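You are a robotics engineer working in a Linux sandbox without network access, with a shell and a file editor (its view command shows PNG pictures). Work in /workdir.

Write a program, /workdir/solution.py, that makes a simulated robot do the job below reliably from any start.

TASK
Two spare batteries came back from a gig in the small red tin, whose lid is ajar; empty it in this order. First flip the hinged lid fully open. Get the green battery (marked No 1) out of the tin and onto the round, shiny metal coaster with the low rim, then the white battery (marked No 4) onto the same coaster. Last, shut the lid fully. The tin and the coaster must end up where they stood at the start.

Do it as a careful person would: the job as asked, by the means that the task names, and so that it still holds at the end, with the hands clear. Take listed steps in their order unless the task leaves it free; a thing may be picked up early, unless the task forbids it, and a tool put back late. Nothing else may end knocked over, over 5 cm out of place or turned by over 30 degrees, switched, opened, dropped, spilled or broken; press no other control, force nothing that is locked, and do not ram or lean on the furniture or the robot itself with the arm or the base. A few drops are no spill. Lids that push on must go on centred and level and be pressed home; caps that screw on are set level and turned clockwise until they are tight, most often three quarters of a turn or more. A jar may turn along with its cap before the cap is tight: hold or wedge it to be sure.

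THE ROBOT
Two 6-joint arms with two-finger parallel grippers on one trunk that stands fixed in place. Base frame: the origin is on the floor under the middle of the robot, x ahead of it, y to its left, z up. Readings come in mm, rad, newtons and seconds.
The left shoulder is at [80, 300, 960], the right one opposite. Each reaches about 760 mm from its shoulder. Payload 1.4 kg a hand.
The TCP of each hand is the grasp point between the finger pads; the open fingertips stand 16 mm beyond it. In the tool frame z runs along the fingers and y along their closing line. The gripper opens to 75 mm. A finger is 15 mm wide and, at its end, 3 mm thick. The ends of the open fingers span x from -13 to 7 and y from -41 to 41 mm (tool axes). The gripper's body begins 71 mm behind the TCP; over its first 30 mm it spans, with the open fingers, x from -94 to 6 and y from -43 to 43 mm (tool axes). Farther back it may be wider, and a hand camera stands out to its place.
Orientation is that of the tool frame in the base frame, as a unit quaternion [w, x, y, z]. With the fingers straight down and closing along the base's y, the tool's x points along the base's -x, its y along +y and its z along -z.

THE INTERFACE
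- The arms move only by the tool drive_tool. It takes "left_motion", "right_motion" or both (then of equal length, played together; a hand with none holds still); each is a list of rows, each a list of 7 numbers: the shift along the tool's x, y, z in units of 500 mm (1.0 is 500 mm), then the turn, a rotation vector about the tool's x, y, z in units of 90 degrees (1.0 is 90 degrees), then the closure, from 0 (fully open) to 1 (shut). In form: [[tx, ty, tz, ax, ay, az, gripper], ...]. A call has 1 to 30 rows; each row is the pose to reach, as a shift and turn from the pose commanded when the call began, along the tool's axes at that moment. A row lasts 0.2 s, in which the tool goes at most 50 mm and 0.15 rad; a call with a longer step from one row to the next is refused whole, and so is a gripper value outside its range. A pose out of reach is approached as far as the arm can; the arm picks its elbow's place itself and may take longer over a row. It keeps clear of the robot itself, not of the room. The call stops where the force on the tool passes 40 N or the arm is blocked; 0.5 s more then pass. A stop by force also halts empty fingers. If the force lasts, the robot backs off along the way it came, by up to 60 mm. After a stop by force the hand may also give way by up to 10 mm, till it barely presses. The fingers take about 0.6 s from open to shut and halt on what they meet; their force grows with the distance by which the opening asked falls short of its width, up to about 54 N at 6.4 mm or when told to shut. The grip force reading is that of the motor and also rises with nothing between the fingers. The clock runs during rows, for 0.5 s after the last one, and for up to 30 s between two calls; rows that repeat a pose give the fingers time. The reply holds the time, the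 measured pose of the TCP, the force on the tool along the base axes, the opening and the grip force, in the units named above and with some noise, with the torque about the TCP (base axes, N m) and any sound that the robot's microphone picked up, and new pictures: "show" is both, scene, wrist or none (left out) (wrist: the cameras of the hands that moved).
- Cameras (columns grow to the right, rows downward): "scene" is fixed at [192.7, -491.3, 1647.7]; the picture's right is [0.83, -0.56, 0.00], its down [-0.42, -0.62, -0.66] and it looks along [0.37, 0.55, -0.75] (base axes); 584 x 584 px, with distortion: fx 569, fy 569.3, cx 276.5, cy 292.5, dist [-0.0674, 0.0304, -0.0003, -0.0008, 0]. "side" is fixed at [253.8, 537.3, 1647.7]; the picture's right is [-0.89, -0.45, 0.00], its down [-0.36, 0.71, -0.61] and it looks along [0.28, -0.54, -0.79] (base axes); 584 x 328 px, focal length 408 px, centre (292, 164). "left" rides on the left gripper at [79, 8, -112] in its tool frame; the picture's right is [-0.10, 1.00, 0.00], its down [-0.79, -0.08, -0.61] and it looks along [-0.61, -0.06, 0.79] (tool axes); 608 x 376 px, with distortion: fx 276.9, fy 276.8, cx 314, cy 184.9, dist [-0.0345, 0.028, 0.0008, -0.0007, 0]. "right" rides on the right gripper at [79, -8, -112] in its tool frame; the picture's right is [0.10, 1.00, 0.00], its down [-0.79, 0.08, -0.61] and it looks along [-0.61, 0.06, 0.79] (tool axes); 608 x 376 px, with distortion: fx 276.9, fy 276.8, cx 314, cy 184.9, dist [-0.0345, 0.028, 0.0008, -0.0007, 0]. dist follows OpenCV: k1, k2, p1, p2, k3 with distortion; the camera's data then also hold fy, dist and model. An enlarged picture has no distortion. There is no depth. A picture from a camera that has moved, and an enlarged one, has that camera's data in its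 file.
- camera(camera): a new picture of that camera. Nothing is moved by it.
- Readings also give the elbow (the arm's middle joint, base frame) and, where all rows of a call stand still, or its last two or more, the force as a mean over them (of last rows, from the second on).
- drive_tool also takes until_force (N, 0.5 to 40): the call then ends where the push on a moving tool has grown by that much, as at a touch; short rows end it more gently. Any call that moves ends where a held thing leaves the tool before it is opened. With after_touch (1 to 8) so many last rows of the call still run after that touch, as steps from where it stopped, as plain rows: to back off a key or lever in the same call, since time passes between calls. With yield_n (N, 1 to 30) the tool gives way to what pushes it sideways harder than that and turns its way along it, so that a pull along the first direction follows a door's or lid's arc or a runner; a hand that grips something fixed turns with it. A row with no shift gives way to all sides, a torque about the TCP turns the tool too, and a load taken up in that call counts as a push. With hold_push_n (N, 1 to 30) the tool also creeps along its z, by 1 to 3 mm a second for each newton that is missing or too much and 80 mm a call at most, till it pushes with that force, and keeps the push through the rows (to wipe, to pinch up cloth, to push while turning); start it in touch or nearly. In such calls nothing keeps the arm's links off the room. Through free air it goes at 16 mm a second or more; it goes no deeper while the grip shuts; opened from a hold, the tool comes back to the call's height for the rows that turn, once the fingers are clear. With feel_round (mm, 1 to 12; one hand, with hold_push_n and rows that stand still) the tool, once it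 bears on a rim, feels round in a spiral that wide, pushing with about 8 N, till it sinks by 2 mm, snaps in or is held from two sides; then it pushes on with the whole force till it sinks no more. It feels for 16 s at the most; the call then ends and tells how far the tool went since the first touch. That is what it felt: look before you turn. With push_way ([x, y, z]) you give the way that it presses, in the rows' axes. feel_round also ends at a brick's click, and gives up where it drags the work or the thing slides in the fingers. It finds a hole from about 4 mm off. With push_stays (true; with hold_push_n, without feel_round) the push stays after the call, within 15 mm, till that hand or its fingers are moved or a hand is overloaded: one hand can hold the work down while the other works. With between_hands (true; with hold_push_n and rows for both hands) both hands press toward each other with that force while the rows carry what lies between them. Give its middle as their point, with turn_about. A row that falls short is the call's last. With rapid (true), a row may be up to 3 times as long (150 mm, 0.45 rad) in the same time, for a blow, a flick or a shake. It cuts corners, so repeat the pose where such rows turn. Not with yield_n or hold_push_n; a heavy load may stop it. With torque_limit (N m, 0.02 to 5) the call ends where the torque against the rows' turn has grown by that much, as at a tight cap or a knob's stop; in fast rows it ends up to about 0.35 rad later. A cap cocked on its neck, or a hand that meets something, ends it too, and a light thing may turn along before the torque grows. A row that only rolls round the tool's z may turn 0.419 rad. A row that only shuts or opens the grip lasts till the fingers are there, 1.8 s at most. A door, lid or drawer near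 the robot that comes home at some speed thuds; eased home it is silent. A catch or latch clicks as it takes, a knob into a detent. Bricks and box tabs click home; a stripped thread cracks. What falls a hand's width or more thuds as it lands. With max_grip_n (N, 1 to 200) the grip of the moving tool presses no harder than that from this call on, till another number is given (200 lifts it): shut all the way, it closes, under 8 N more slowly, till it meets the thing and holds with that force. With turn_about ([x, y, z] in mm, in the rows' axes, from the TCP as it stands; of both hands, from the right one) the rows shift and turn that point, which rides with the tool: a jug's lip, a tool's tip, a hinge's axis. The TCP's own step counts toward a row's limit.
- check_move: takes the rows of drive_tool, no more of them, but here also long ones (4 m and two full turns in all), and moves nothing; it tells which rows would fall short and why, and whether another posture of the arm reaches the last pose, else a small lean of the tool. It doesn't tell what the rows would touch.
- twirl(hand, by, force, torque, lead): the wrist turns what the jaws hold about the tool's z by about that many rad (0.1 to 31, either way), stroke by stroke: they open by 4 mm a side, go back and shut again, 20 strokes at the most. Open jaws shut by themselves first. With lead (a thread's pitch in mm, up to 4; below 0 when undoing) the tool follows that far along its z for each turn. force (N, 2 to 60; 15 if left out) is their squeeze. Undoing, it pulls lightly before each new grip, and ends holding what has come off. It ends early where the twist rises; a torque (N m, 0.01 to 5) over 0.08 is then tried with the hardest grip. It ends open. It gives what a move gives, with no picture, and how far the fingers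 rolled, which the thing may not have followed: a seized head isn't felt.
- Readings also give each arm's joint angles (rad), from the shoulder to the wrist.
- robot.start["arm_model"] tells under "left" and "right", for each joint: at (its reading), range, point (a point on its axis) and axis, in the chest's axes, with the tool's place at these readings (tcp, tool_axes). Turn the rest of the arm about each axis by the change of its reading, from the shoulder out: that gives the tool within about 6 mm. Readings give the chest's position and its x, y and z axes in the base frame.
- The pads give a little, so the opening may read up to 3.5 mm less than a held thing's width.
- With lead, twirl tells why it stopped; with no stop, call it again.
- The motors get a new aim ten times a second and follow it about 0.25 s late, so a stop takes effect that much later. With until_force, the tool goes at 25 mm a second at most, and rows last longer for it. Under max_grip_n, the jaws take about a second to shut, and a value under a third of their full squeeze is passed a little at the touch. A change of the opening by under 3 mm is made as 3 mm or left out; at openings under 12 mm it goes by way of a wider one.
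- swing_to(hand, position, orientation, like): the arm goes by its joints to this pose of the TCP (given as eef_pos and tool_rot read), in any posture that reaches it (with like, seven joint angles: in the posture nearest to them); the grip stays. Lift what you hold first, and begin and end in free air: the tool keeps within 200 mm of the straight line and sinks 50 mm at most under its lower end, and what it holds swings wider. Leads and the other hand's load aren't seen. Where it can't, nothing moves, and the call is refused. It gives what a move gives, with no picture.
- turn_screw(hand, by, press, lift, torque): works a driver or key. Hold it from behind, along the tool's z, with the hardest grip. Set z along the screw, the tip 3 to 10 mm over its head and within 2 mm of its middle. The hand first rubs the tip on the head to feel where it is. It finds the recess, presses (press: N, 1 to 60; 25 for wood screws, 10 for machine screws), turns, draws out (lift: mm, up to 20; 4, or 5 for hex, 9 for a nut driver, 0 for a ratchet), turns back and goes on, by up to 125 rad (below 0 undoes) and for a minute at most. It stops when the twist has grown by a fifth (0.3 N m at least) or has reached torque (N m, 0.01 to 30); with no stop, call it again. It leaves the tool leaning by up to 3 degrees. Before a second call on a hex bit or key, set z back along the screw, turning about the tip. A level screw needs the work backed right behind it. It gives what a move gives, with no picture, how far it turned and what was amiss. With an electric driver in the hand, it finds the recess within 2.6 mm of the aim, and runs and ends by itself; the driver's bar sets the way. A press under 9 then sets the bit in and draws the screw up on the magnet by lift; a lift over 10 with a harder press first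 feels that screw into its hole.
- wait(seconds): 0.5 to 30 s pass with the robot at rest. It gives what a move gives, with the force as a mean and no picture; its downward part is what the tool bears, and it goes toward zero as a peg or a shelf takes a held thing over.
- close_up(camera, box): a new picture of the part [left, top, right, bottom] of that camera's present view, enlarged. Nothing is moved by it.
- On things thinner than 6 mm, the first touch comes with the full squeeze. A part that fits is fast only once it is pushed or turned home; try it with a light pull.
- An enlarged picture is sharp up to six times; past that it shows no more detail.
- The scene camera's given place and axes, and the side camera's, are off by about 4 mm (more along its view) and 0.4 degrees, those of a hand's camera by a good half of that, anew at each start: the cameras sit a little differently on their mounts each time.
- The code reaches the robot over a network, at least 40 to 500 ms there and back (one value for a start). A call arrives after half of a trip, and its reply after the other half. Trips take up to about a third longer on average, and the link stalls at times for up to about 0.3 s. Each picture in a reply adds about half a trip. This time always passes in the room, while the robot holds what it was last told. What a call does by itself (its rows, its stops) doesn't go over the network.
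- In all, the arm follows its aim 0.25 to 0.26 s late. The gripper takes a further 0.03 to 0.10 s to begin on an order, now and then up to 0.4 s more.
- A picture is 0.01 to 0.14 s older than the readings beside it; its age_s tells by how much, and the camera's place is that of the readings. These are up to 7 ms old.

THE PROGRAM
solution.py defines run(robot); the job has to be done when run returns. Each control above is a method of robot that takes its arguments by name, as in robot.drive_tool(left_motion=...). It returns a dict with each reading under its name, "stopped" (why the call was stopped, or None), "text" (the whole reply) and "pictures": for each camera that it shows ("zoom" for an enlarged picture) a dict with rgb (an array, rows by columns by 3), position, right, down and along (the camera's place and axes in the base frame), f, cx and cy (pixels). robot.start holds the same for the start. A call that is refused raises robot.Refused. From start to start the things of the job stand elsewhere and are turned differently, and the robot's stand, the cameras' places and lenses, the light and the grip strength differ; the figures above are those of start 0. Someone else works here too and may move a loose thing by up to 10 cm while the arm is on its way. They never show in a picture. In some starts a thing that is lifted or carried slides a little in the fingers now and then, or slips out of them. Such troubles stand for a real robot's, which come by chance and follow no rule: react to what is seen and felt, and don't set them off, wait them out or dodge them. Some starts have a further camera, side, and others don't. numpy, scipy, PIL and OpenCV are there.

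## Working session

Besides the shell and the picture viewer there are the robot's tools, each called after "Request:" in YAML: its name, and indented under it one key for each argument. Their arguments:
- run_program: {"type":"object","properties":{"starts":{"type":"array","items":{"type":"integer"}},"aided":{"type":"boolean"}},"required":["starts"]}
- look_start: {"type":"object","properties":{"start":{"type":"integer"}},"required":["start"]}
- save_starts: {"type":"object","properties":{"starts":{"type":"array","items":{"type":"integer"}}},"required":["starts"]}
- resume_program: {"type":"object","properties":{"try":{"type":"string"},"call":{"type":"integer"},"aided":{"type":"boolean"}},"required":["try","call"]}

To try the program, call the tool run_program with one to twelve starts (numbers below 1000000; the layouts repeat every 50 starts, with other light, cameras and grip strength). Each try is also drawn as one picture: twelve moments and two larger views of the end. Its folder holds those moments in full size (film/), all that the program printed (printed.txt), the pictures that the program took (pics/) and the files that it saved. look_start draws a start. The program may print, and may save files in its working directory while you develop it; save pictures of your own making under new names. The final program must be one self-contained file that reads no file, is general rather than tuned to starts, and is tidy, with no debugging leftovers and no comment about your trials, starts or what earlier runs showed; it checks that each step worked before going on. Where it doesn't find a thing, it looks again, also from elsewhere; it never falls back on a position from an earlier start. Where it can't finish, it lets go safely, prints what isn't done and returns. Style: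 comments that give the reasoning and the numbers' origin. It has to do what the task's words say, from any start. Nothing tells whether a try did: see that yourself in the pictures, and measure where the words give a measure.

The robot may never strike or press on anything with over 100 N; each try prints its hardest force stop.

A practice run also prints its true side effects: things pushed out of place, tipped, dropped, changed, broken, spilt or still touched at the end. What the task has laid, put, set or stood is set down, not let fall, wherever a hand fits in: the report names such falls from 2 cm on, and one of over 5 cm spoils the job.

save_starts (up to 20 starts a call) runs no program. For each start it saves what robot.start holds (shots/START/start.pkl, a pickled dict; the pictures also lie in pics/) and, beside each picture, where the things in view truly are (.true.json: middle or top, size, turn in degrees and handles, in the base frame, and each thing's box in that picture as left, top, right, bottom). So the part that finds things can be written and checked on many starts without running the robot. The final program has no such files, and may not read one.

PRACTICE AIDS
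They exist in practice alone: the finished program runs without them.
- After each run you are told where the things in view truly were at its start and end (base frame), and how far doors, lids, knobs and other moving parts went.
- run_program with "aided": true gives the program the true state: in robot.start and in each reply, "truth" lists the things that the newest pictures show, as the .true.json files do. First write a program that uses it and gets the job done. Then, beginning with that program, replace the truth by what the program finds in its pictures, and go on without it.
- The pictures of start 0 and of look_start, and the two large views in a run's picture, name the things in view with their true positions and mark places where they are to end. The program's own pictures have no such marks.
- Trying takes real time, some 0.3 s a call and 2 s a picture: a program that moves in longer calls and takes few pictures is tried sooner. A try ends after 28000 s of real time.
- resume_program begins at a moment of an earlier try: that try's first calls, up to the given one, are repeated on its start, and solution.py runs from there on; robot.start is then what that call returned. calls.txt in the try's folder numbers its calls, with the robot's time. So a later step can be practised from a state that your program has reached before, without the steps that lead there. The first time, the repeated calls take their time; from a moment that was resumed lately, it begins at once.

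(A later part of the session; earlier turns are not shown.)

```bash
cd /workdir/dev; cat p2.py
```

```text
# ------------------------------------------------------------------------------- vision

class View:
    """A picture without distortion, and its camera's pose as a function of the state."""

    def __init__(self, camera, picture, place):
        self.camera, self.place = camera, place
        self.f, self.centre = picture["f"], np.array([picture["cx"], picture["cy"]])
        rgb = np.ascontiguousarray(picture["rgb"])
        if "dist" in picture:
            ideal = np.array([[self.f, 0, self.centre[0]], [0, self.f, self.centre[1]], [0, 0, 1]])
            real = ideal.copy()
            real[1, 1] = picture["fy"]
            rgb = cv2.undistort(rgb, real, np.array(picture["dist"], float), None, ideal)
        self.rgb = cv2.GaussianBlur(rgb.astype(np.float32), (0, 0), 0.8)
        self.free = np.zeros(rgb.shape[:2], np.uint8)      # 1 where the picture can be used
        self.free[3:-3, 3:-3] = 1

    def pixels(self, local):
        return self.centre + self.f * local[..., :2] / np.maximum(local[..., 2:], 1.0)

    def project(self, x, points):
        return self.pixels(carry(inv(self.place(x)), points))

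    def rays(self, x, uv):
        """The camera's place and the directions through the pixels, in the base frame."""
        C = self.place(x)
        return C[:3, 3], np.concatenate([(uv - self.centre) / self.f, np.ones_like(uv[..., :1])], -1) @ C[:3, :3].T

    def scale(self, x, point):
        """Pixels to the mm at a point."""
        return self.f / max(carry(inv(self.place(x)), point[None])[0, 2], 50.0)

    def usable(self, uv):
        return sample(self.free, uv) > 0

    def without(self, bodies):
        """The view less what some convex bodies (corners in the camera's frame) cover, and 2 mm around them."""
        view = copy.copy(self)
        view.free = self.free.copy()
        for body in bodies:
            outline = cv2.convexHull(np.clip(self.pixels(body), -1e4, 1e4).astype(np.int32))
            cv2.fillConvexPoly(view.free, outline, 0)
            cv2.polylines(view.free, [outline], True, 0, 1 + int(4 * self.f / max(body[:, 2].max(), 100)))
        return view


def sample(image, uv):
    """The image at any array of pixel places; zero outside it."""
    flat = uv.reshape(-1, 2).astype(np.float32)
    rows = np.pad(flat, ((0, -len(flat) % 256 + 256), (0, 0))).reshape(-1, 256, 2)
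    values = cv2.remap(image, rows, None, cv2.INTER_LINEAR).reshape(-1, *image.shape[2:])
    return values[:len(flat)].reshape(uv.shape[:-1] + image.shape[2:])


def redness(rgb):
    """0 to 1 whatever the brightness. R - 2G + B is near zero for grey and for orange wood."""
    return np.tanh(np.maximum(rgb @ np.float32([1, -2, 1]), 0) / (rgb.sum(-1) + 15) / 0.2)


def gradients(rgb):
    """Relative change of each colour along the columns and the rows."""
    log = np.log(rgb + 20)
    return cv2.Sobel(log, -1, 1, 0) / 8, cv2.Sobel(log, -1, 0, 1) / 8


def calibrate_mount(hand, views):
    """The camera's true place on the hand, from where the open fingers show in its pictures.

    The mount is off by some 2 mm, which is most of the play in the grasp. The fingers stay
    put while the background changes, so their edges add up over the pictures.
    """
    # The straight parts of a finger's outline (ends in the tool frame, number of points).
    edges = [((6.5, 40.4, 14), (6.5, 44.7, -10), 14), ((6.5, 46.7, -16), (6.5, 59.6, -46), 14),
             ((-8.5, 37.8, 14), (-50, 39.8, -35), 16), ((5.8, 38.3, 16), (5.8, 40.7, 16), 3)]
    mount = camera_mount(hand)
    lines = [carry(inv(mount), np.linspace(a, b, n) * [1, side, 1]) for a, b, n in edges for side in (-1, 1)]
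    slopes = [gradients(view.rgb) for view in views]
    best = np.zeros(3)
    for step in (0.6, 0.15):
        across = np.arange(-10, 11) * step
        shifts = best + np.stack(grid(across, across, np.arange(-4, 5) * 3 * step), 1)
        score = 0
        for (view, (du, dv)), points in itertools.product(zip(views, slopes), lines):
            tu, tv = unit(view.pixels(points[-1]) - view.pixels(points[0])).astype(np.float32)
            score += sample(np.sqrt(norm(du * tv - dv * tu)), view.pixels(points - shifts[:, None])).sum(1)
        best = shifts[score.argmax()]
    return mount @ pose(np.eye(3), best)


def top_view(view, x, height, step=2.0):
    """The picture laid flat on a level plane over the part of the desk that is in reach."""
    xs, ys = np.arange(300, 960, step), np.arange(-450, 450, step)
    places = np.stack(grid(xs, ys, [x[DESK] + height]), 1).reshape(len(xs), len(ys), 3)
    uv = view.project(x, places)
    return sample(view.rgb, uv), view.usable(uv), places


def peaks(score, places, count, apart):
    """The best places of a score map as (score, x and y), at least `apart` mm from each other."""
    score, found = score.copy(), []
    for _ in range(count):
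        best = np.unravel_index(score.argmax(), score.shape)
        found.append((float(score[best]), places[best][:2]))
        score[norm(places - places[best]) < apart] = -np.inf
    return found


def tin_candidates(view, x):
    """Red patches of the tin's size with a surround that is not red (unlike the floor)."""
    rgb, seen, places = top_view(view, x, 20.0)
    red = redness(rgb) * seen
    # The surround is the band from 70 to 100 mm out.
    surround = (cv2.blur(red, (100, 100)) - 0.49 * cv2.blur(red, (70, 70))) / 0.51
    score = cv2.GaussianBlur(red, (0, 0), 12) - 1.5 * surround
    return [peak for peak in peaks(score, places, 3, 80) if peak[0] > 0.12]


def coaster_candidates(view, x):
    """Places with an edge all around them at the coaster's radius."""
    rgb, seen, places = top_view(view, x, COASTER_TOP)
    du, dv = gradients(rgb)
    seen = cv2.erode(seen.astype(np.uint8), np.ones((3, 3)))
    score = np.zeros(seen.shape, np.float32)
    for out_x, out_y, _ in circle(1.0, 0, 32).astype(np.float32):
        across, along = norm(dv * out_x + du * out_y), norm(du * out_x - dv * out_y)
        edge = cv2.dilate(np.tanh(np.maximum(across - 2 * along, 0) / 0.1) * seen, np.ones((2, 2)))
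        reach = (COASTER_RADIUS - 1) / 2.0
        score += cv2.warpAffine(edge, np.float32([[1, 0, -reach * out_y], [0, 1, -reach * out_x]]), edge.shape[::-1])
    return [peak for peak in peaks(score / 32, places, 3, 40) if peak[0] > 0.3]


def hits_box(frame, box, origin, directions):
    """Whether each ray passes through a box that stands in the given frame."""
    back = inv(frame)
    start, ways = back[:3, :3] @ origin + back[:3, 3], directions @ back[:3, :3].T + 1e-12
    near, far = (box[0] - start) / ways, (box[1] - start) / ways
    return np.minimum(near, far).max(-1) < np.maximum(near, far).min(-1)


def tin_parts(x):
    tin = tin_frame(x)
    return [(tin, TIN_BOX)] + [(tin @ lid_frame(x[LID]), box) for box in LID_BOXES]


def shows_tin(view, x, uv):
    return np.any([hits_box(*part, *view.rays(x, uv)) for part in tin_parts(x)], axis=0)


def find_edges(view, uv, normals, reach, strength):
    """For each point the strongest edge within reach px along its normal, and how strong."""
    steps = np.arange(-reach - 1, reach + 1.1, 0.5)
    across = uv[:, None] + steps[:, None] * normals[:, None]
    tangents = normals[:, None, ::-1] * [1, -1]
    score = strength(sum(sample(view.rgb, across + k * tangents) for k in (-2, 0, 2)) / 3)
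    steps, rows = steps[1:-1], np.arange(len(uv))
    best = np.clip((score * np.exp(-0.5 * (steps / (0.8 * reach))**2)).argmax(1), 1, len(steps) - 2)
    before, peak, after = (score[rows, best + k] for k in (-1, 0, 1))
    between = np.clip(0.5 * (before - after) / np.minimum(before - 2 * peak + after, -1e-6), -1, 1)
    return uv + (steps[best] + 0.5 * between)[:, None] * normals, peak


def fit_outline(view, prior, x, active, outline, stages):
    """Pull a model's outline onto the picture's edges, searching less widely at each stage.

    outline(x) gives a function for the visible points' pixels and their outward normals.
    Returns the new estimate and its quality: the share of the points that lie on a clear edge.
    """
    for reach, strength in stages:
        pixels, normals = outline(x)
        if len(normals) < 25:
            return prior, 0.0
        found, peak = find_edges(view, pixels(x), normals, reach, strength)

        def misfit(state):
            return ((pixels(state) - found) * normals).sum(1)

        # Points of one edge share their error, so each counts as 2 px though it is sharper.
        fitted = prior.updated(misfit, x, active, 2.0, np.minimum(peak, 1), reach)
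        x = fitted.x
    return fitted, float(np.mean((np.abs(misfit(x)) < 1.3) & (peak > 0.3)))


def colour_step(profile):
    return norm(profile[:, :-2] - profile[:, 2:]) / 8


def end_of_red(profile):
    """For a wide search: the tin's light and dark faces are equally red, so only its outline counts."""
    red = redness(profile)
    return 7.5 * np.maximum(red[:, :-2] - red[:, 2:], 0) + 0.05 * colour_step(profile)


def drop_in_red(profile):
    """For the last pixels: linear in the colours, so blur doesn't shift it. Glare has its colour step."""
    return np.maximum((profile[:, :-2] - profile[:, 2:]) @ [1, -2, 1], 0) / 8 + 0.15 * colour_step(profile)


TIN_EDGES = [box_edges(box, 3.0) for box in (TIN_BOX, *LID_BOXES)]
TIN_MIDDLE = np.array([[0.0, 0, 25]])


def tin_outline(view, x):
    """The points on the tin's edges that have tin on one side and background on the other."""
    def pixels(state, slide=0.0):
        return view.project(state, np.vstack([carry(frame, points + slide * ways) for (frame, _), (points, ways)
                                              in zip(tin_parts(state), TIN_EDGES)]))

    uv = pixels(x)
    normals = unit(pixels(x, 0.5) - uv)[:, ::-1] * [1, -1]
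    mm = view.scale(x, tin_frame(x)[:3, 3])
    ahead, behind = (shows_tin(view, x, uv + k * mm * normals) for k in (0.05, -0.05))
    normals[ahead] *= -1
    keep = (ahead != behind) & ~shows_tin(view, x, uv + 1.3 * mm * normals) & view.usable(uv)
    return (lambda state: pixels(state)[keep]), normals[keep]


def fit_tin(view, prior, yaws, lids):
    """Fit the tin, trying these yaws and lid angles first. Returns the estimate and its quality."""
    mm = view.scale(prior.x, tin_frame(prior.x)[:3, 3])
    shrink = max(1, round(1.2 * mm))
    red = ((redness(view.rgb) - 0.4) * view.free)[::shrink, ::shrink]
    slack = round(45 * mm / shrink)          # 45 mm covers the arm's worst error at this range
    starts = []
    for yaw, lid in zip(*grid(yaws, lids)):
        guess = prior.with_values([YAW, LID], [yaw, lid])
        shape = np.zeros(red.shape, np.float32)
        for frame, box in tin_parts(guess.x):
            uv = np.clip(view.project(guess.x, carry(frame, corners(*box))) / shrink, -1e4, 1e4)
            cv2.fillConvexPoly(shape, cv2.convexHull(np.round(uv).astype(np.int32)), 1.0)
        _, score, _, at = cv2.minMaxLoc(cv2.matchTemplate(np.pad(red, slack), shape, cv2.TM_CCORR))
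        starts.append((score, guess, (np.array(at) - slack) * shrink))

    def middle(state):
        return view.project(state, carry(tin_frame(state), TIN_MIDDLE))[0]

    active = [*ERRORS[view.camera], *TIN, YAW, LID, DESK]
    stages = [(max(3.0, k * mm), end_of_red) for k in (6, 6, 4, 3, 2)] + [(3.0, drop_in_red)] * 2
    best = prior, 0.0
    for _, guess, shift in sorted(starts, key=lambda s: -s[0])[:5]:
        goal = middle(guess.x) + shift
        start = guess.updated(lambda state: middle(state) - goal, guess.x, active, mm)
        fit = fit_outline(view, guess, start.x, active, lambda x: tin_outline(view, x), stages)
        best = max(best, fit, key=lambda f: f[1])
        if best[1] > 0.93:
            break
    return best


def coaster_outline(view, x):
    """The visible points of the rim's upper outer edge."""
    def pixels(state, radius=COASTER_RADIUS):
        return view.project(state, coaster_centre(state) + circle(radius, COASTER_TOP, 90))

    uv = pixels(x)
    normals = unit(np.roll(uv, -1, 0) - np.roll(uv, 1, 0))[:, ::-1] * [1, -1]
    normals *= np.sign((normals * (uv - uv.mean(0))).sum(1))[:, None]
    keep = view.usable(uv) & ~shows_tin(view, x, uv)
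    return (lambda state: pixels(state)[keep]), normals[keep]


def fit_coaster(view, prior):
    """Fit the coaster's rim near where it is expected. Returns the estimate and its quality."""
    x, active = prior.x, [*ERRORS[view.camera], *COASTER, DESK]
    mm = view.scale(x, coaster_centre(x))
    rim = circle(COASTER_RADIUS, COASTER_TOP, 60)

    def pixels(state):
        return view.project(state, coaster_centre(state) + rim).ravel()

    # Slide the rim over the picture in the three ways that it is least sure of, by up to 4 sigma or 45 mm.
    expected, J = linearised(pixels, x, active)
    variances, ways = np.linalg.eigh(J @ prior.P @ J.T / len(rim))
    reaches = np.minimum(4 * np.sqrt(variances[-3:]) / mm + [0, 5, 5], [3, 45, 45]) // 1.5
    slides = np.stack(grid(*(1.5 * mm * np.arange(-n, n + 1) for n in reaches)), 1) @ ways[:, -3:].T
    uv = (expected + slides * np.sqrt(len(rim))).reshape(len(slides), -1, 2)
    normals = unit(np.roll(uv, -1, 1) - np.roll(uv, 1, 1))[..., ::-1] * [1, -1]
    du, dv = (sample(g, uv) for g in gradients(cv2.GaussianBlur(view.rgb, (0, 0), 0.3 * mm)))
    across = norm(du * normals[..., :1] + dv * normals[..., 1:]) * mm
    best = prior, 0.0
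    stages = [(max(3.0, k * mm), colour_step) for k in (3, 2.5, 2, 1.5, 1, 1)]
    # The rim's inner edge and its foot are ellipses too, so the runners-up get a try.
    for k in np.argsort(-(np.tanh(across / 0.3) * view.usable(uv)).sum(1))[:4]:
        start = prior.updated(lambda state: pixels(state) - uv[k].ravel(), x, active, 3 * mm)
        fit = fit_outline(view, prior, start.x, active, lambda state: coaster_outline(view, state), stages)
        best = max(best, fit, key=lambda f: f[1])
        if best[1] > 0.93:
            break
    return best


def greenness(rgb):
    """0 to 1. The sleeve's G - R is a quarter of its brightness, that of grey things a few percent."""
    return np.clip((rgb[..., 1] - rgb[..., 0]) / (rgb.sum(-1) + 15) / 0.08 - 0.6, 0, 1)


def greyness(rgb):
    """0 to 1: no colour beyond a camera's cast. White is told from grey by its dark cap."""
    return np.clip(2.2 - np.ptp(rgb, axis=-1) / (rgb.max(-1) + 10) / 0.18, 0, 1)


PAINT = {"green": greenness, "white": greyness}
LEAST_SCORE = {"green": 0.5, "white": 0.64}         # the coaster's bright rim can score 0.55 as white
SLEEVE_END = 16.2           # from the battery's middle; beyond it is the dark cap of the plus pole


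def hidden_by_tin(view, x):
    """The pixels that show the tin's outside or its lid rather than what lies in it."""
    height, width = view.free.shape
    uv = np.stack(grid(np.arange(0.5, width, 2), np.arange(0.5, height, 2)), 1)
    rays = view.rays(x, uv)
    body, *lid = (hits_box(*part, *rays) for part in tin_parts(x))
    mouth = np.array([[-43.5, -28.5, TIN_BOX[1, 2] - 0.1], [43.5, 28.5, TIN_BOX[1, 2]]])
    hidden = np.any(lid, 0) | body & ~hits_box(tin_frame(x), mouth, *rays)
    return cv2.resize(hidden.reshape(-1, (height + 1) // 2).T.astype(np.uint8), (width, height))


def battery_scores(view, x, layers, guesses, reach):
    """How well a battery at each guess (x, y, yaw) explains the picture, from 0 to 1.

    It needs its colour on the sleeve, an edge down both sides, and a step to dark where the
    cap begins. Edges are taken between points `reach` mm to either side of them.
    """
    centres = np.column_stack([guesses[:, :2], floor_under(x, guesses) + CELL_RADIUS])
    axes = turn(2, guesses[:, 2])[:, :, 0]
    across = unit(np.cross(axes, view.place(x)[:3, 3] - centres))
    frames = pose(np.stack([axes, across, np.cross(across, axes)], 2), centres)     # z faces the camera

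    def look(along, sideways):
        along, sideways = grid(along, sideways)
        bulge = np.sqrt(np.maximum(CELL_RADIUS**2 - sideways**2, 0))
        values = sample(layers, view.project(x, carry(frames, np.stack([along, sideways, bulge], 1))))
        return values[..., :3], values[..., 3], values[..., 4], values[..., 5]

    def mean(values, seen):
        # What can't be seen counts as half right, with a fifth of the weight.
        return (values * seen + 0.1 * (1 - seen)).sum(1) / (0.2 + 0.8 * seen).sum(1)

    def edge(along, side):
        (inside, _, _, a), (outside, _, _, b) = (look(along, [side * (CELL_RADIUS + k * reach)]) for k in (-1, 1))
        step = norm(inside - outside)
        return mean(0.8 * np.tanh(step / 0.35) + 0.2 * np.tanh(step / 1.5), a * b)

    sleeve, band = np.linspace(3 - CELL_HALF, SLEEVE_END - 3, 7), [-3.5, 0, 3.5]
    _, paint, _, seen = look(sleeve, [-4.5, 0, 4.5])
    colour = mean(paint, seen) * np.minimum(seen.mean(1) / 0.5, 1)
    sides = [edge(sleeve, side) for side in (-1, 1)]
    (bright, _, _, a), (dark, _, _, b) = (look([SLEEVE_END + k * reach], band) for k in (-1, 1))
    _, _, red, c = look([SLEEVE_END + 3.5], band)
    cap = mean(np.tanh(np.maximum((bright - dark)[..., 1], 0) / 0.6) * (1 - 0.7 * red * c), a * b)
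    # The sides go on along the cap but not past the bare end, which tells the two ends apart.
    ends = sum(edge([SLEEVE_END + 3.5], side) - edge([-CELL_HALF - 3.5], side) for side in (-1, 1))
    tips = carry(frames, np.array([[CELL_HALF - 2, 0, 0], [2 - CELL_HALF, 0, 0]]))
    through_wall = in_tin(x, tips[:, 0]) != in_tin(x, tips[:, 1])
    return colour * (0.25 * np.minimum(*sides) + 0.15 * sum(sides) + 0.35 * cap + 0.08 * ends) - 0.15 * through_wall


def find_battery(view, x, colour, around, radius, last_axis=None):
    """The best battery of a colour lying within the radius of a point, and its score."""
    mm = view.scale(x, around)
    seen = view.free * (1 - hidden_by_tin(view, x))
    layers = np.dstack([np.log(view.rgb + 20), PAINT[colour](view.rgb), redness(view.rgb), seen]).astype(np.float32)

    def scores(guesses, reach):
        parts = np.array_split(guesses, len(guesses) // 4000 + 1)
        score = np.concatenate([battery_scores(view, x, layers, part, reach) for part in parts])
        # On the dark mat the cap hardly shows; then it is taken to point the way it did before.
        return score if last_axis is None else score + 0.03 * (turn(2, guesses[:, 2])[:, :, 0] @ last_axis - 1)

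    # Only places with the right colour and some contrast nearby are worth trying at every yaw.
    places = around[:2] + np.stack(grid(*[np.arange(-radius, radius + 1, 2.5)] * 2), 1)
    uv = view.project(x, np.column_stack([places, floor_under(x, places) + CELL_RADIUS]))
    green = cv2.GaussianBlur(layers[..., 1], (0, 0), mm)
    contrast = cv2.morphologyEx(green, cv2.MORPH_GRADIENT, np.ones([int(20 * mm)] * 2, np.uint8))
    places = places[(sample(cv2.GaussianBlur(layers[..., 3] * seen, (0, 0), 2 * mm), uv) > 0.5) & (sample(contrast, uv) > 0.2)]
    if not len(places):
        return None, 0.0
    k, yaw = grid(np.arange(len(places)), deg(np.arange(0, 360, 12)))
    guesses = np.column_stack([places[k], yaw])
    best = None, 0.0
    for guess in guesses[np.argsort(-scores(guesses, 2.5))[:12]]:
        for step, reach in ((1.0, 1.8), (0.4, 1.0)):
            near = guess + np.stack(grid(*[np.arange(-3, 4) * step] * 2, np.arange(-3, 4) * step * deg(2.5)), 1)
            score = scores(near, reach)
            guess = near[score.argmax()]
        centre = np.r_[guess[:2], floor_under(x, guess) + CELL_RADIUS]
        best = max(best, (Battery(centre, turn(2, guess[2])[:, 0]), float(score.max())), key=lambda found: found[1])
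    return best
```

```bash
cd /workdir/dev; cat dbg.py film.py mk.sh show.sh t_carry.py; ls ../runs ../shots | head -80
```

```text
# ---------------- development only
import pickle,time,traceback
np.set_printoptions(suppress=True,linewidth=200,precision=1)
_n=[0];_G={}
def _draw(view,x,name,extra=(),outl=True):
    im=np.clip(view.rgb,0,255).astype(np.uint8)[...,::-1].copy();im[view.free==0]//=2
    for o in(tin_outline,coaster_outline)*outl:
        px,_=o(view,x)
        for u,v in px(x):cv2.circle(im,(int(u*8),int(v*8)),6,(0,255,0),-1,cv2.LINE_AA,3)
    for u,v in extra:cv2.circle(im,(int(u*8),int(v*8)),12,(255,0,255),-1,cv2.LINE_AA,3)
    _n[0]+=1;cv2.imwrite(f'd{_n[0]:02d}_{name}.jpg',im)
def _save(job,view,tag,**kw):
    raw=dict(view.raw);raw['rgb']=cv2.imencode('.png',np.ascontiguousarray(raw['rgb']))[1]
    d=dict(camera=view.camera,raw=raw,free=cv2.imencode('.png',view.free)[1],x=job.estimate.x,P=job.estimate.P,lids=job.lid_guesses,tag=tag,
           batteries={k:(b.centre,b.axis) for k,b in job.batteries.items()},truth=_G.get('truth'),**kw)
    if view.camera in SIDE:a=job.arms[view.camera];d.update(q=a.q,mount=a.mount,width=a.width,held=a.held and (a.held.centre,a.held.axis))
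    pickle.dump(d,open(f'v{_n[0]:02d}.pkl','wb'))
_vi=View.__init__
def _vinit(self,camera,picture,place):_vi(self,camera,picture,place);self.raw=picture
View.__init__=_vinit
_fit=Job.fit
def _f(self,thing,view,prior,any_yaw=False):
    _G['job']=self
    t=time.time();r=_fit(self,thing,view,prior,any_yaw);x=r[0].x
    _draw(view,x,thing+'_'+view.camera);_save(self,view,thing,prior=(prior.x,prior.P),any_yaw=any_yaw,fitted=(x,r[0].P))
    print(f'  [{_n[0]}] fit {thing} {view.camera} q {r[1]:.2f} s {r[2]:.1f} tin {x[TIN]} yaw {np.degrees(x[YAW])%360-360:.1f} lid {np.degrees(x[LID]):.1f} co {x[COASTER]} desk {x[DESK]:.1f} {time.time()-t:.1f}s')
    return r
Job.fit=_f
_fb=find_battery
def find_battery(view,x,colour,around,radius,last_axis=None):
    t=time.time();b,s=_fb(view,x,colour,around,radius,last_axis)
    if b:
        _draw(view,x,'b_'+colour,view.project(x,b.centre+np.array([-25,17.5,25])[:,None]*b.axis),False);_save(_G['job'],view,'battery',colour=colour,around=around,radius=radius,last_axis=last_axis,found=(b.centre,b.axis,s))
        tr=[np.array(k['centre']) for k in (_G.get('truth') or []) if 'battery' in k['name'] and 'centre' in k]
        tr=min(tr,key=lambda c:norm(c-b.centre)) if tr else None
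        print(f'  [{_n[0]}] {colour} {s:.2f} {place_of(x,b.centre)} {b.centre} yaw {np.degrees(np.arctan2(b.axis[1],b.axis[0])):.0f} true {tr} {time.time()-t:.1f}s')
    return b,s
_fo=Arm.follow
def _follow(self,via,step):
    try:_fo(self,via,step)
    finally:print(f'    {self.hand} to {forward(self.hand,via[-1])[:3,3]} miss {self.miss(via[-1])} w {self.width} t {self.t} F {self.F}')
Arm.follow=_follow
_so=Arm.set_opening
def _seto(self,width,**o):
    _so(self,width,**o);print(f'    open {width} -> {self.width} t {self.t}')
    if _G.get('film') and self.raised and true_pose(_G['job'].x,self.hand,self.q)[2,3]<975:
        j=_G['job'];p=true_pose(j.x,self.hand,self.q)[:3,3]
        for c in [self.hand]+j.fixed_cameras[:1]:
            v=j.close_up(c,p,60);_draw(v,j.x,'grip_'+c,(),False);_save(j,v,'grip')
Arm.set_opening=_seto
_rd=Arm.read
def _read(self,reply):
    _rd(self,reply);self.t=reply['t'];self.F=reply[self.hand+'_force']
    tx=reply['text']
    if 'reach' in tx or 'short' in tx or reply['stopped'] or 'sound' in tx.lower() or 'hear' in tx.lower():print('TEXT',tx[:260].replace('\n',' | '))
Arm.read=_read
def _gname(g):
    B=g[:3,:3];return f'lean {np.degrees(np.arccos(-B[2,2])):.0f} off {-(B@PAD+g[:3,3])[0]:.0f}'
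_pc=plan_carry
def plan_carry(x,b,o):
    t=time.time();r=_pc(x,b,o);print(f'PLAN {r[0]} {_gname(r[1])} {time.time()-t:.1f}s');return r
_pk=Job.pick
def _pick(self,arm,colour,g):
    c,T,w=plan_pick(self.x,arm.hand,g,self.batteries[colour],self.others(colour));print(f'PICK {colour} cost {c:.1f} w {w} at {T[:3,3]}');return _pk(self,arm,colour,g)
Job.pick=_pick
_ly=Job.lay
def _lay(self,arm,colour,g,spots):
    c,T=plan_release(self.x,arm.hand,g,*spots(self.x),self.others(colour))
    if T is not None:
        B=T@inv(g);print(f'LAY {colour} cost {c:.1f} at {B[:3,3]} yaw {np.degrees(np.arctan2(B[1,0],B[0,0])):.0f} twist {np.degrees(np.arcsin(B[2,1])):.0f} slope {np.degrees(np.arcsin(-B[2,0])):.0f}')
    return _ly(self,arm,colour,g,spots)
Job.lay=_lay
class _Proxy:
    def __init__(s,r):s._r=r;s.start=r.start;s.Refused=r.Refused
    def __getattr__(s,k):
        f=getattr(s._r,k)
        def g(**kw):
            r=f(**kw)
            if r.get('truth'):_G['truth']=r['truth']['things'] if isinstance(r['truth'],dict) else r['truth']
            return r
        return g
_run=run
def run(robot):
    _run(_Proxy(robot))
_G['film']=True
#!/bin/bash
cd /workdir/dev; cat p1.py p2.py p3.py p4.py p5.py "$@" > ../solution.py; python3 -m py_compile ../solution.py && echo built; rm -rf ../__pycache__
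#!/bin/bash
# compact log of a run
cut -c1-170 /workdir/runs/$1*/printed.txt | grep -v "^    \(left\|right\) to" | sed 's/ tin \[/ t[/; s/ yaw / y/; s/ desk / d/' | grep -v "${2:-zzzz}"
__name__='x';exec(open('t_plan.py').read())
def gname(g):
    k=[i for i,(c,p) in enumerate(GRIPS) if p is g][0];return ((15,25,35,43,50)[k//4],(0,9,15,21)[k%4])
def describe(x,b,oth,depth=0):
    t=time.time()
    try:h,g,sp=plan_carry(x,b,oth)
    except Mishap:return 'NONE',None
    pc,T,w=plan_pick(x,h,g,b,oth)
    rc,U=plan_release(x,h,g,*sp(x),oth)
    if U is None:return 'NOREL',None
    nb=held_by(g).moved(U);B=U@inv(g)
    nb.centre+=8*B[2,1]*unit(np.cross(UP,nb.axis))
    fall=nb.centre[2]-floor_under(x,nb.centre)-7;nb.centre[2]-=fall;nb.axis=unit(nb.axis*[1,1,0])
    o=f'{h[0]} {gname(g)} w{w:.0f} pick {pc:.1f} rel {rc:.1f} tw {np.degrees(np.arcsin(B[2,1])):.0f} fall {fall:.0f} r {norm(nb.centre[:2]-x[COASTER]):.0f} {time.time()-t:.1f}s'
    if not on_coaster(x,nb.centre) and depth<2:
        o2,nb2=describe(x,nb,oth,depth+1);return o+f' RELAY {nb.centre[:2]} -> '+o2,nb2
    return o,nb
for s in map(int,sys.argv[1:]) if sys.argv[1:] else range(50):
    x,(g,w)=state(s,115)
    o,ng=describe(x,g,[w]);o2=describe(x,w,[ng])[0] if ng else ''
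    print(s,x[TIN].round(),x[COASTER],'|',o,'||',o2,flush=True)
../runs:
004_start0
005_start21
006_start17
006_start21
007_start17
008_start0
009_start0
009_start17
009_start21
010_start0
010_start21
011_start17
012_start0
013_start17
014_start2
014_start21

../shots:
0
1
10
11
12
13
14
15
16
17
18
19
2
20
21
22
23
24
25
26
27
28
29
3
30
31
32
33
34
35
36
37
38
39
4
40
41
42
43
44
45
46
47
48
49
5
6
7
8
9
```

```bash
cd /workdir/dev; cat t_plan.py off.py | head -70; cat ../runs/014_start2/printed.txt | cut -c1-170 | tail -75
```

```text
import pickle,json,glob,time,sys
for f in('p1','p2','p3'):exec(open(f+'.py').read())
np.set_printoptions(suppress=True,linewidth=200,precision=1)
def truth(s):
    th=[t for f in glob.glob(f'../shots/{s}/pics/*.true.json') for t in json.load(open(f))['things']]
    return np.array([t for t in th if 'tin lid' in t['name']][0]['pivot'][:2])-[20.6,24.5],np.array([t for t in th if 'coaster' in t['name']][0]['centre'][:2])
def state(s,lid):
    tin,co=truth(s);x=Estimate.initial().x;x[TIN]=tin;x[COASTER]=co;x[YAW]=deg(-40);x[LID]=deg(lid)
    b=[Battery(np.r_[tin+d,942],np.array([1.,0,0])) for d in([-12,10],[13,-10])]
    return x,b
def att(h,T):
    z=T[:3,2];hd=np.arctan2(z[1],z[0]);ln=np.arccos(-z[2]);S=attitude(hd,ln).T@T[:3,:3]
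    return np.degrees([hd-bearing(h,T[:3,3]),ln,np.arctan2(S[1,0],S[0,0])])
if __name__=='__main__':
  seen=set()
  for s in range(50):
    tin=tuple(truth(s)[0].round(-1))
    if tin in seen:continue
    seen.add(tin);print(s,tin)
    for l0,l1 in((29.6,115),(115,0)):
        x,b=state(s,l0);o=f'  {l0}->{l1}'
        for h in SIDE:
            t=time.time();c,p=plan_stroke(x,h,b if l1 else [],deg(l1),2)
            o+=f' | {h} {c:.1f} {time.time()-t:.1f}s'
            if p is not None:o+=f' att {att(h,p[4])} tip {carry(inv(tin_frame(x)@lid_frame(x[LID]))@p[4],FINGERTIP[None])[0]}'
        print(o)
    x,b=state(s,115)
    for h in SIDE:
        c,T=plan_look(x,h,joints(h,pose(attitude(0,deg(25)),[426,300*SIDE[h],1060])),np.r_[x[TIN],953],obstacles(x,b),20)
        eye=(T@camera_mount(h))[:3,3]-np.r_[x[TIN],953];print('  look',h,round(c,1),att(h,T),'dist',norm(eye).round(),'elev',np.degrees(np.arcsin(unit(eye)[2])).round())
# offline helpers
import pickle,json,glob,time,sys,os
for f in('p1','p2','p3'):exec(open(f'/workdir/dev/{f}.py').read())
np.set_printoptions(suppress=True,linewidth=200,precision=1)
def load(f):
    d=pickle.load(open(f,'rb'));cam=d['camera'];p=d['raw']
    if p['rgb'].ndim<3:p['rgb']=cv2.imdecode(p['rgb'],-1);d['free']=cv2.imdecode(d['free'],-1)
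    if cam in SIDE:v=View(cam,p,lambda x:true_pose(x,cam,d['q'])@d['mount'])
    else:
        C=pose(np.stack([p['right'],p['down'],p['along']],1),p['position']);v=View(cam,p,lambda x:nudge(x[ERRORS[cam]],C[:3,3])@C)
    v.free=d['free'];return v,d
    left to [710.6 -16.8 982. ] miss [0.  0.1 2.8] w 13.0 t 236.6 F [-8.5, 3.2, -0.7]
    open 16.3 -> 16.1 t 237.7
    left to [ 709.1  -16.1 1014. ] miss [-1.3 -0.7  9. ] w 16.1 t 243.5 F [13.7, -6.6, 0.6]
    left to [ 657.6   51.4 1062.1] miss [1.  0.8 4.8] w 74.9 t 251.2 F [5.8, -2.5, 1.5]
  [36] fit coaster left q 0.93 s 1.3 tin [617.5 102.6] yaw -39.8 lid 113.1 co [757.2  -1.4] desk 932.6 0.1s
  [37] green 0.87 coaster [734.4 -18.  947.6] yaw 4 true [741. -20. 948.] 0.2s
Done: lay the green battery on the coaster
    left to [ 570.   110.5 1062.9] miss [-0.7  0.6  0.2] w 74.9 t 254.3 F [4.9, -3.1, 2.3]
  [38] fit tin left q 0.99 s 1.5 tin [617.1 103.3] yaw -39.5 lid 113.2 co [757.2  -1.4] desk 932.5 0.1s
  [39] white 0.86 tin [628.4  92.3 941.5] yaw -2 true [633.  89. 942.] 0.2s
PLAN left lean 43 off -0 0.6s
    left to [ 657.7   50.6 1059.4] miss [ 0.4 -1.6 -0.8] w 74.9 t 258.0 F [-6.6, 3.3, -2.8]
  [40] fit coaster left q 0.93 s 0.9 tin [616.6 103.7] yaw -39.4 lid 113.2 co [757.2  -1.4] desk 932.4 0.1s
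  [41] green 0.88 coaster [734.4 -18.  947.4] yaw 3 true [741. -20. 948.] 0.2s
    left to [ 569.4  111.5 1061.7] miss [-0.2 -0.7  2.6] w 74.9 t 261.1 F [6.2, -2.6, 1.9]
  [42] fit tin left q 0.99 s 0.4 tin [616.7 103.7] yaw -39.5 lid 113.2 co [757.2  -1.4] desk 932.4 0.1s
  [43] white 0.88 tin [628.1  92.6 941.4] yaw -2 true [633.  89. 942.] 0.2s
PICK white cost 4.4 w 20.0 at [621.3  92.8 950.6]
    open 20.0 -> 20.0 t 264.9
    left to [624.1  83.9 996. ] miss [-0.5 -1.   1. ] w 20.0 t 270.4 F [1.1, -0.6, 1.7]
  [44] fit tin left q 1.00 s 0.7 tin [616.5 103.8] yaw -39.5 lid 113.2 co [757.2  -1.4] desk 932.5 0.1s
    left to [625.   83.7 964.9] miss [-0.1  0.1 -0.9] w 20.0 t 273.5 F [1.1, -0.5, 2.7]
    open 0.0 -> 13.3 t 274.8
    left to [624.   84.1 995.8] miss [0.8 0.1 3.4] w 13.3 t 278.6 F [1.3, -0.7, -1.7]
LAY white cost 2.2 at [586.9   1.2 939.5] yaw -15 twist 0 slope -0
    left to [581.7  -7.4 994.6] miss [1.2 0.4 4.6] w 13.0 t 282.2 F [-5.9, 4.0, -2.1]
    left to [581.7  -7.4 994.6] miss [0.5 0.  3.3] w 13.0 t 283.9 F [-1.7, 0.9, 0.2]
    left to [581.7  -7.4 994.6] miss [-0.1 -0.1 -0.2] w 13.0 t 285.4 F [-0.9, 0.0, 0.0]
    left to [582.6  -7.9 962.6] miss [-0.4  0.1 -0.4] w 13.0 t 288.5 F [-5.3, 3.1, -0.1]
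    open 16.3 -> 16.1 t 289.8
    left to [581.7  -7.4 994.6] miss [-0.3 -0.3  1.2] w 16.1 t 295.6 F [4.7, -2.6, 0.4]
    left to [ 541.8   16.1 1043.9] miss [1.6 0.1 2.6] w 74.6 t 301.8 F [-3.2, 2.4, -1.3]
  [49] white 0.93 mat [586.3   1.3 939.5] yaw -15 true [593.   0. 940.] 0.3s
PLAN left lean 50 off 21 0.5s
    left to [ 658.4   50.5 1059.4] miss [-0.6 -1.4 -0.1] w 74.6 t 305.6 F [-4.9, 2.5, -0.8]
  [50] fit coaster left q 0.93 s 1.4 tin [616.3 103.3] yaw -39.6 lid 113.3 co [757.2  -1.4] desk 932.5 0.1s
  [51] green 0.87 coaster [734.3 -18.1 947.5] yaw 4 true [741. -20. 948.] 0.2s
    left to [ 542.7   18.2 1044.1] miss [-1.3  1.1  0.8] w 74.6 t 308.9 F [5.2, -2.5, 1.8]
  [52] white 0.91 mat [584.2  -1.  939.5] yaw -16 true [593.   0. 940.] 0.4s
PICK white cost 2.1 w 32.0 at [556.5   6.7 947.8]
    open 32.0 -> 31.5 t 312.6
    left to [558.   -1.1 995.1] miss [ 0.8 -0.2  2.8] w 31.5 t 318.2 F [4.3, -3.3, 0.7]
    left to [558.   -1.1 995.1] miss [ 0.7 -0.5  2.6] w 31.5 t 319.6 F [5.1, -2.8, -0.2]
    left to [558.   -1.1 995.1] miss [ 0.7 -0.9  1.2] w 31.5 t 321.2 F [1.8, -1.6, -1.1]
    left to [558.   -1.1 995.1] miss [ 1.2 -0.2  0.9] w 31.5 t 322.7 F [3.2, -1.8, -0.5]
    left to [558.9  -1.7 964.2] miss [-0.3 -1.  -0.1] w 31.5 t 325.8 F [-5.2, 3.6, 0.0]
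    open 0.0 -> 13.3 t 327.7
    left to [558.   -1.1 995.1] miss [0.1 1.1 2.7] w 13.3 t 331.5 F [5.4, -4.0, 0.9]
LAY white cost 19.5 at [740.1  13.9 953.7] yaw 17 twist -35 slope -3
    left to [ 710.8    5.6 1010.3] miss [ 0.2 -1.   9.3] w 13.3 t 335.9 F [-9.1, 4.1, -2.7]
  [55] fit coaster left q 0.57 s 1.0 tin [616.3 103.3] yaw -39.7 lid 113.3 co [757.3  -1.4] desk 932.5 0.1s
    left to [ 711.     4.6 1010.9] miss [1.  0.1 6.8] w 13.3 t 338.2 F [-5.3, 3.2, -1.6]
    left to [ 711.     4.6 1010.9] miss [-0.4 -0.3 -0. ] w 13.3 t 340.0 F [-0.7, -0.4, -0.2]
    left to [712.5   4.  978.9] miss [-1.4  0.7  0.6] w 13.0 t 343.1 F [2.9, -2.1, 1.2]
    open 16.3 -> 16.1 t 344.2
    left to [ 711.     4.6 1010.9] miss [ 1.6 -0.5  8.8] w 16.1 t 349.8 F [-2.7, 2.0, -2.2]
    left to [ 659.6   52.3 1059.7] miss [ 1.3  1.4 -0.3] w 74.9 t 358.1 F [-2.5, 1.8, 0.6]
  [58] fit coaster left q 0.89 s 1.3 tin [616.3 103.3] yaw -39.6 lid 113.3 co [757.3  -1.4] desk 932.5 0.1s
  [59] green 0.80 coaster [734.3 -17.7 947.5] yaw 2 true [741. -20. 948.] 0.2s
  [60] white 0.84 coaster [736.1  14.2 947.5] yaw 17 true [743.  13. 948.] 0.3s
Done: lay the white battery on the coaster
    left to [ 569.7  111.2 1061.6] miss [-0.3  0.5  2.2] w 74.9 t 362.4 F [5.5, -3.3, 2.2]
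  [61] fit tin left q 0.84 s 1.3 tin [616.2 104.2] yaw -39.3 lid 113.3 co [757.2  -1.4] desk 932.5 0.1s
    open 0.0 -> 0.0 t 368.9
    left to [ 621.   207.4 1050.5] miss [-1.8 -0.1 -3.3] w 0.0 t 373.0 F [0.4, -0.9, 1.8]
  [62] fit tin left q 0.85 s 2.5 tin [616.5 104.1] yaw -39.7 lid 113.4 co [757.3  -1.5] desk 932.3 0.1s
    left to [ 622.2  206.5 1047.6] miss [-0.1  0.3 -2.2] w 0.0 t 375.1 F [-2.0, 0.5, -0.4]
    left to [ 646.6  176.2 1016.1] miss [ 0.3  0.1 -0.2] w 0.0 t 379.0 F [-7.0, 1.8, -2.3]
TEXT t: 387.4 | left_eef_pos: [587.6, 101.8, 986.5] | left_tool_rot: [0.447, 0.54, 0.708, -0.086] | left_force: [5.3, -0.9, 1.5] | left_torque: [0.07, 0.06, 0.02] | left_
    left to [585.2 101.8 982.1] miss [-2.4 -0.  -4.4] w 0.0 t 387.4 F [5.3, -0.9, 1.5]
    left to [ 560.9  132.  1020.7] miss [-0.4  1.5  1.6] w 0.0 t 391.7 F [5.4, -1.6, 1.6]
    left to [ 569.8  111.9 1060.1] miss [-0.5  0.   0.9] w 74.9 t 396.6 F [-5.8, 3.7, -3.1]
  [63] fit tin left q 1.00 s 0.8 tin [615.3 102.5] yaw -39.3 lid -0.2 co [757.3  -1.5] desk 932.3 0.1s
Done: shut the lid
    left to [ 431.5  301.2 1060. ] miss [-0.1  0.9 -0.9] w 74.9 t 402.7 F [4.3, -0.9, 3.0]
```

```bash
cd /workdir; grep -h TEXT runs/01[1-4]*/printed.txt | cut -c1-400; grep -il "thud\|click" runs/*/* 2>/dev/null | head; ls runs/014_start2 | grep -v "^[dv][0-9]"; tail -12 runs/014_start2/calls.txt | cut -c1-300
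```

```text
TEXT t: 292.7 | left_eef_pos: [491.7, 141.4, 994.8] | left_tool_rot: [0.167, -0.042, 0.865, -0.471] | left_force: [1.1, -1.1, -1.1] | left_torque: [0.04, -0.03, 0.07] | left_width: 0.0 | left_finger_force: 0.2 | left_joint angles: [0.037, 0.426, 0.0, 1.59, 0.506, 0.661, 0.443] | l
TEXT t: 387.4 | left_eef_pos: [587.6, 101.8, 986.5] | left_tool_rot: [0.447, 0.54, 0.708, -0.086] | left_force: [5.3, -0.9, 1.5] | left_torque: [0.07, 0.06, 0.02] | left_width: 0.0 | left_finger_force: 0.0 | left_joint angles: [0.284, 0.511, 0.0, 1.405, 0.358, 1.127, -0.812] | lef
runs/004_start0/e1.pkl
runs/005_start21/e.pkl
runs/006_start17/e.pkl
runs/006_start21/e.pkl
runs/008_start0/v01.pkl
runs/008_start0/v03.pkl
runs/008_start0/v04.pkl
runs/008_start0/v07.pkl
runs/008_start0/v09.pkl
runs/011_start17/v11.pkl
calls.txt
film
film.png
pics
printed.txt
solution.py
171 362.6 s close_up
172 368.9 s drive_tool
173 373.0 s drive_tool
174 373.2 s close_up
175 375.1 s drive_tool
176 379.0 s drive_tool
177 384.7 s drive_tool
178 387.4 s drive_tool
179 391.7 s drive_tool
180 396.6 s drive_tool
181 396.8 s close_up
182 402.7 s drive_tool
```

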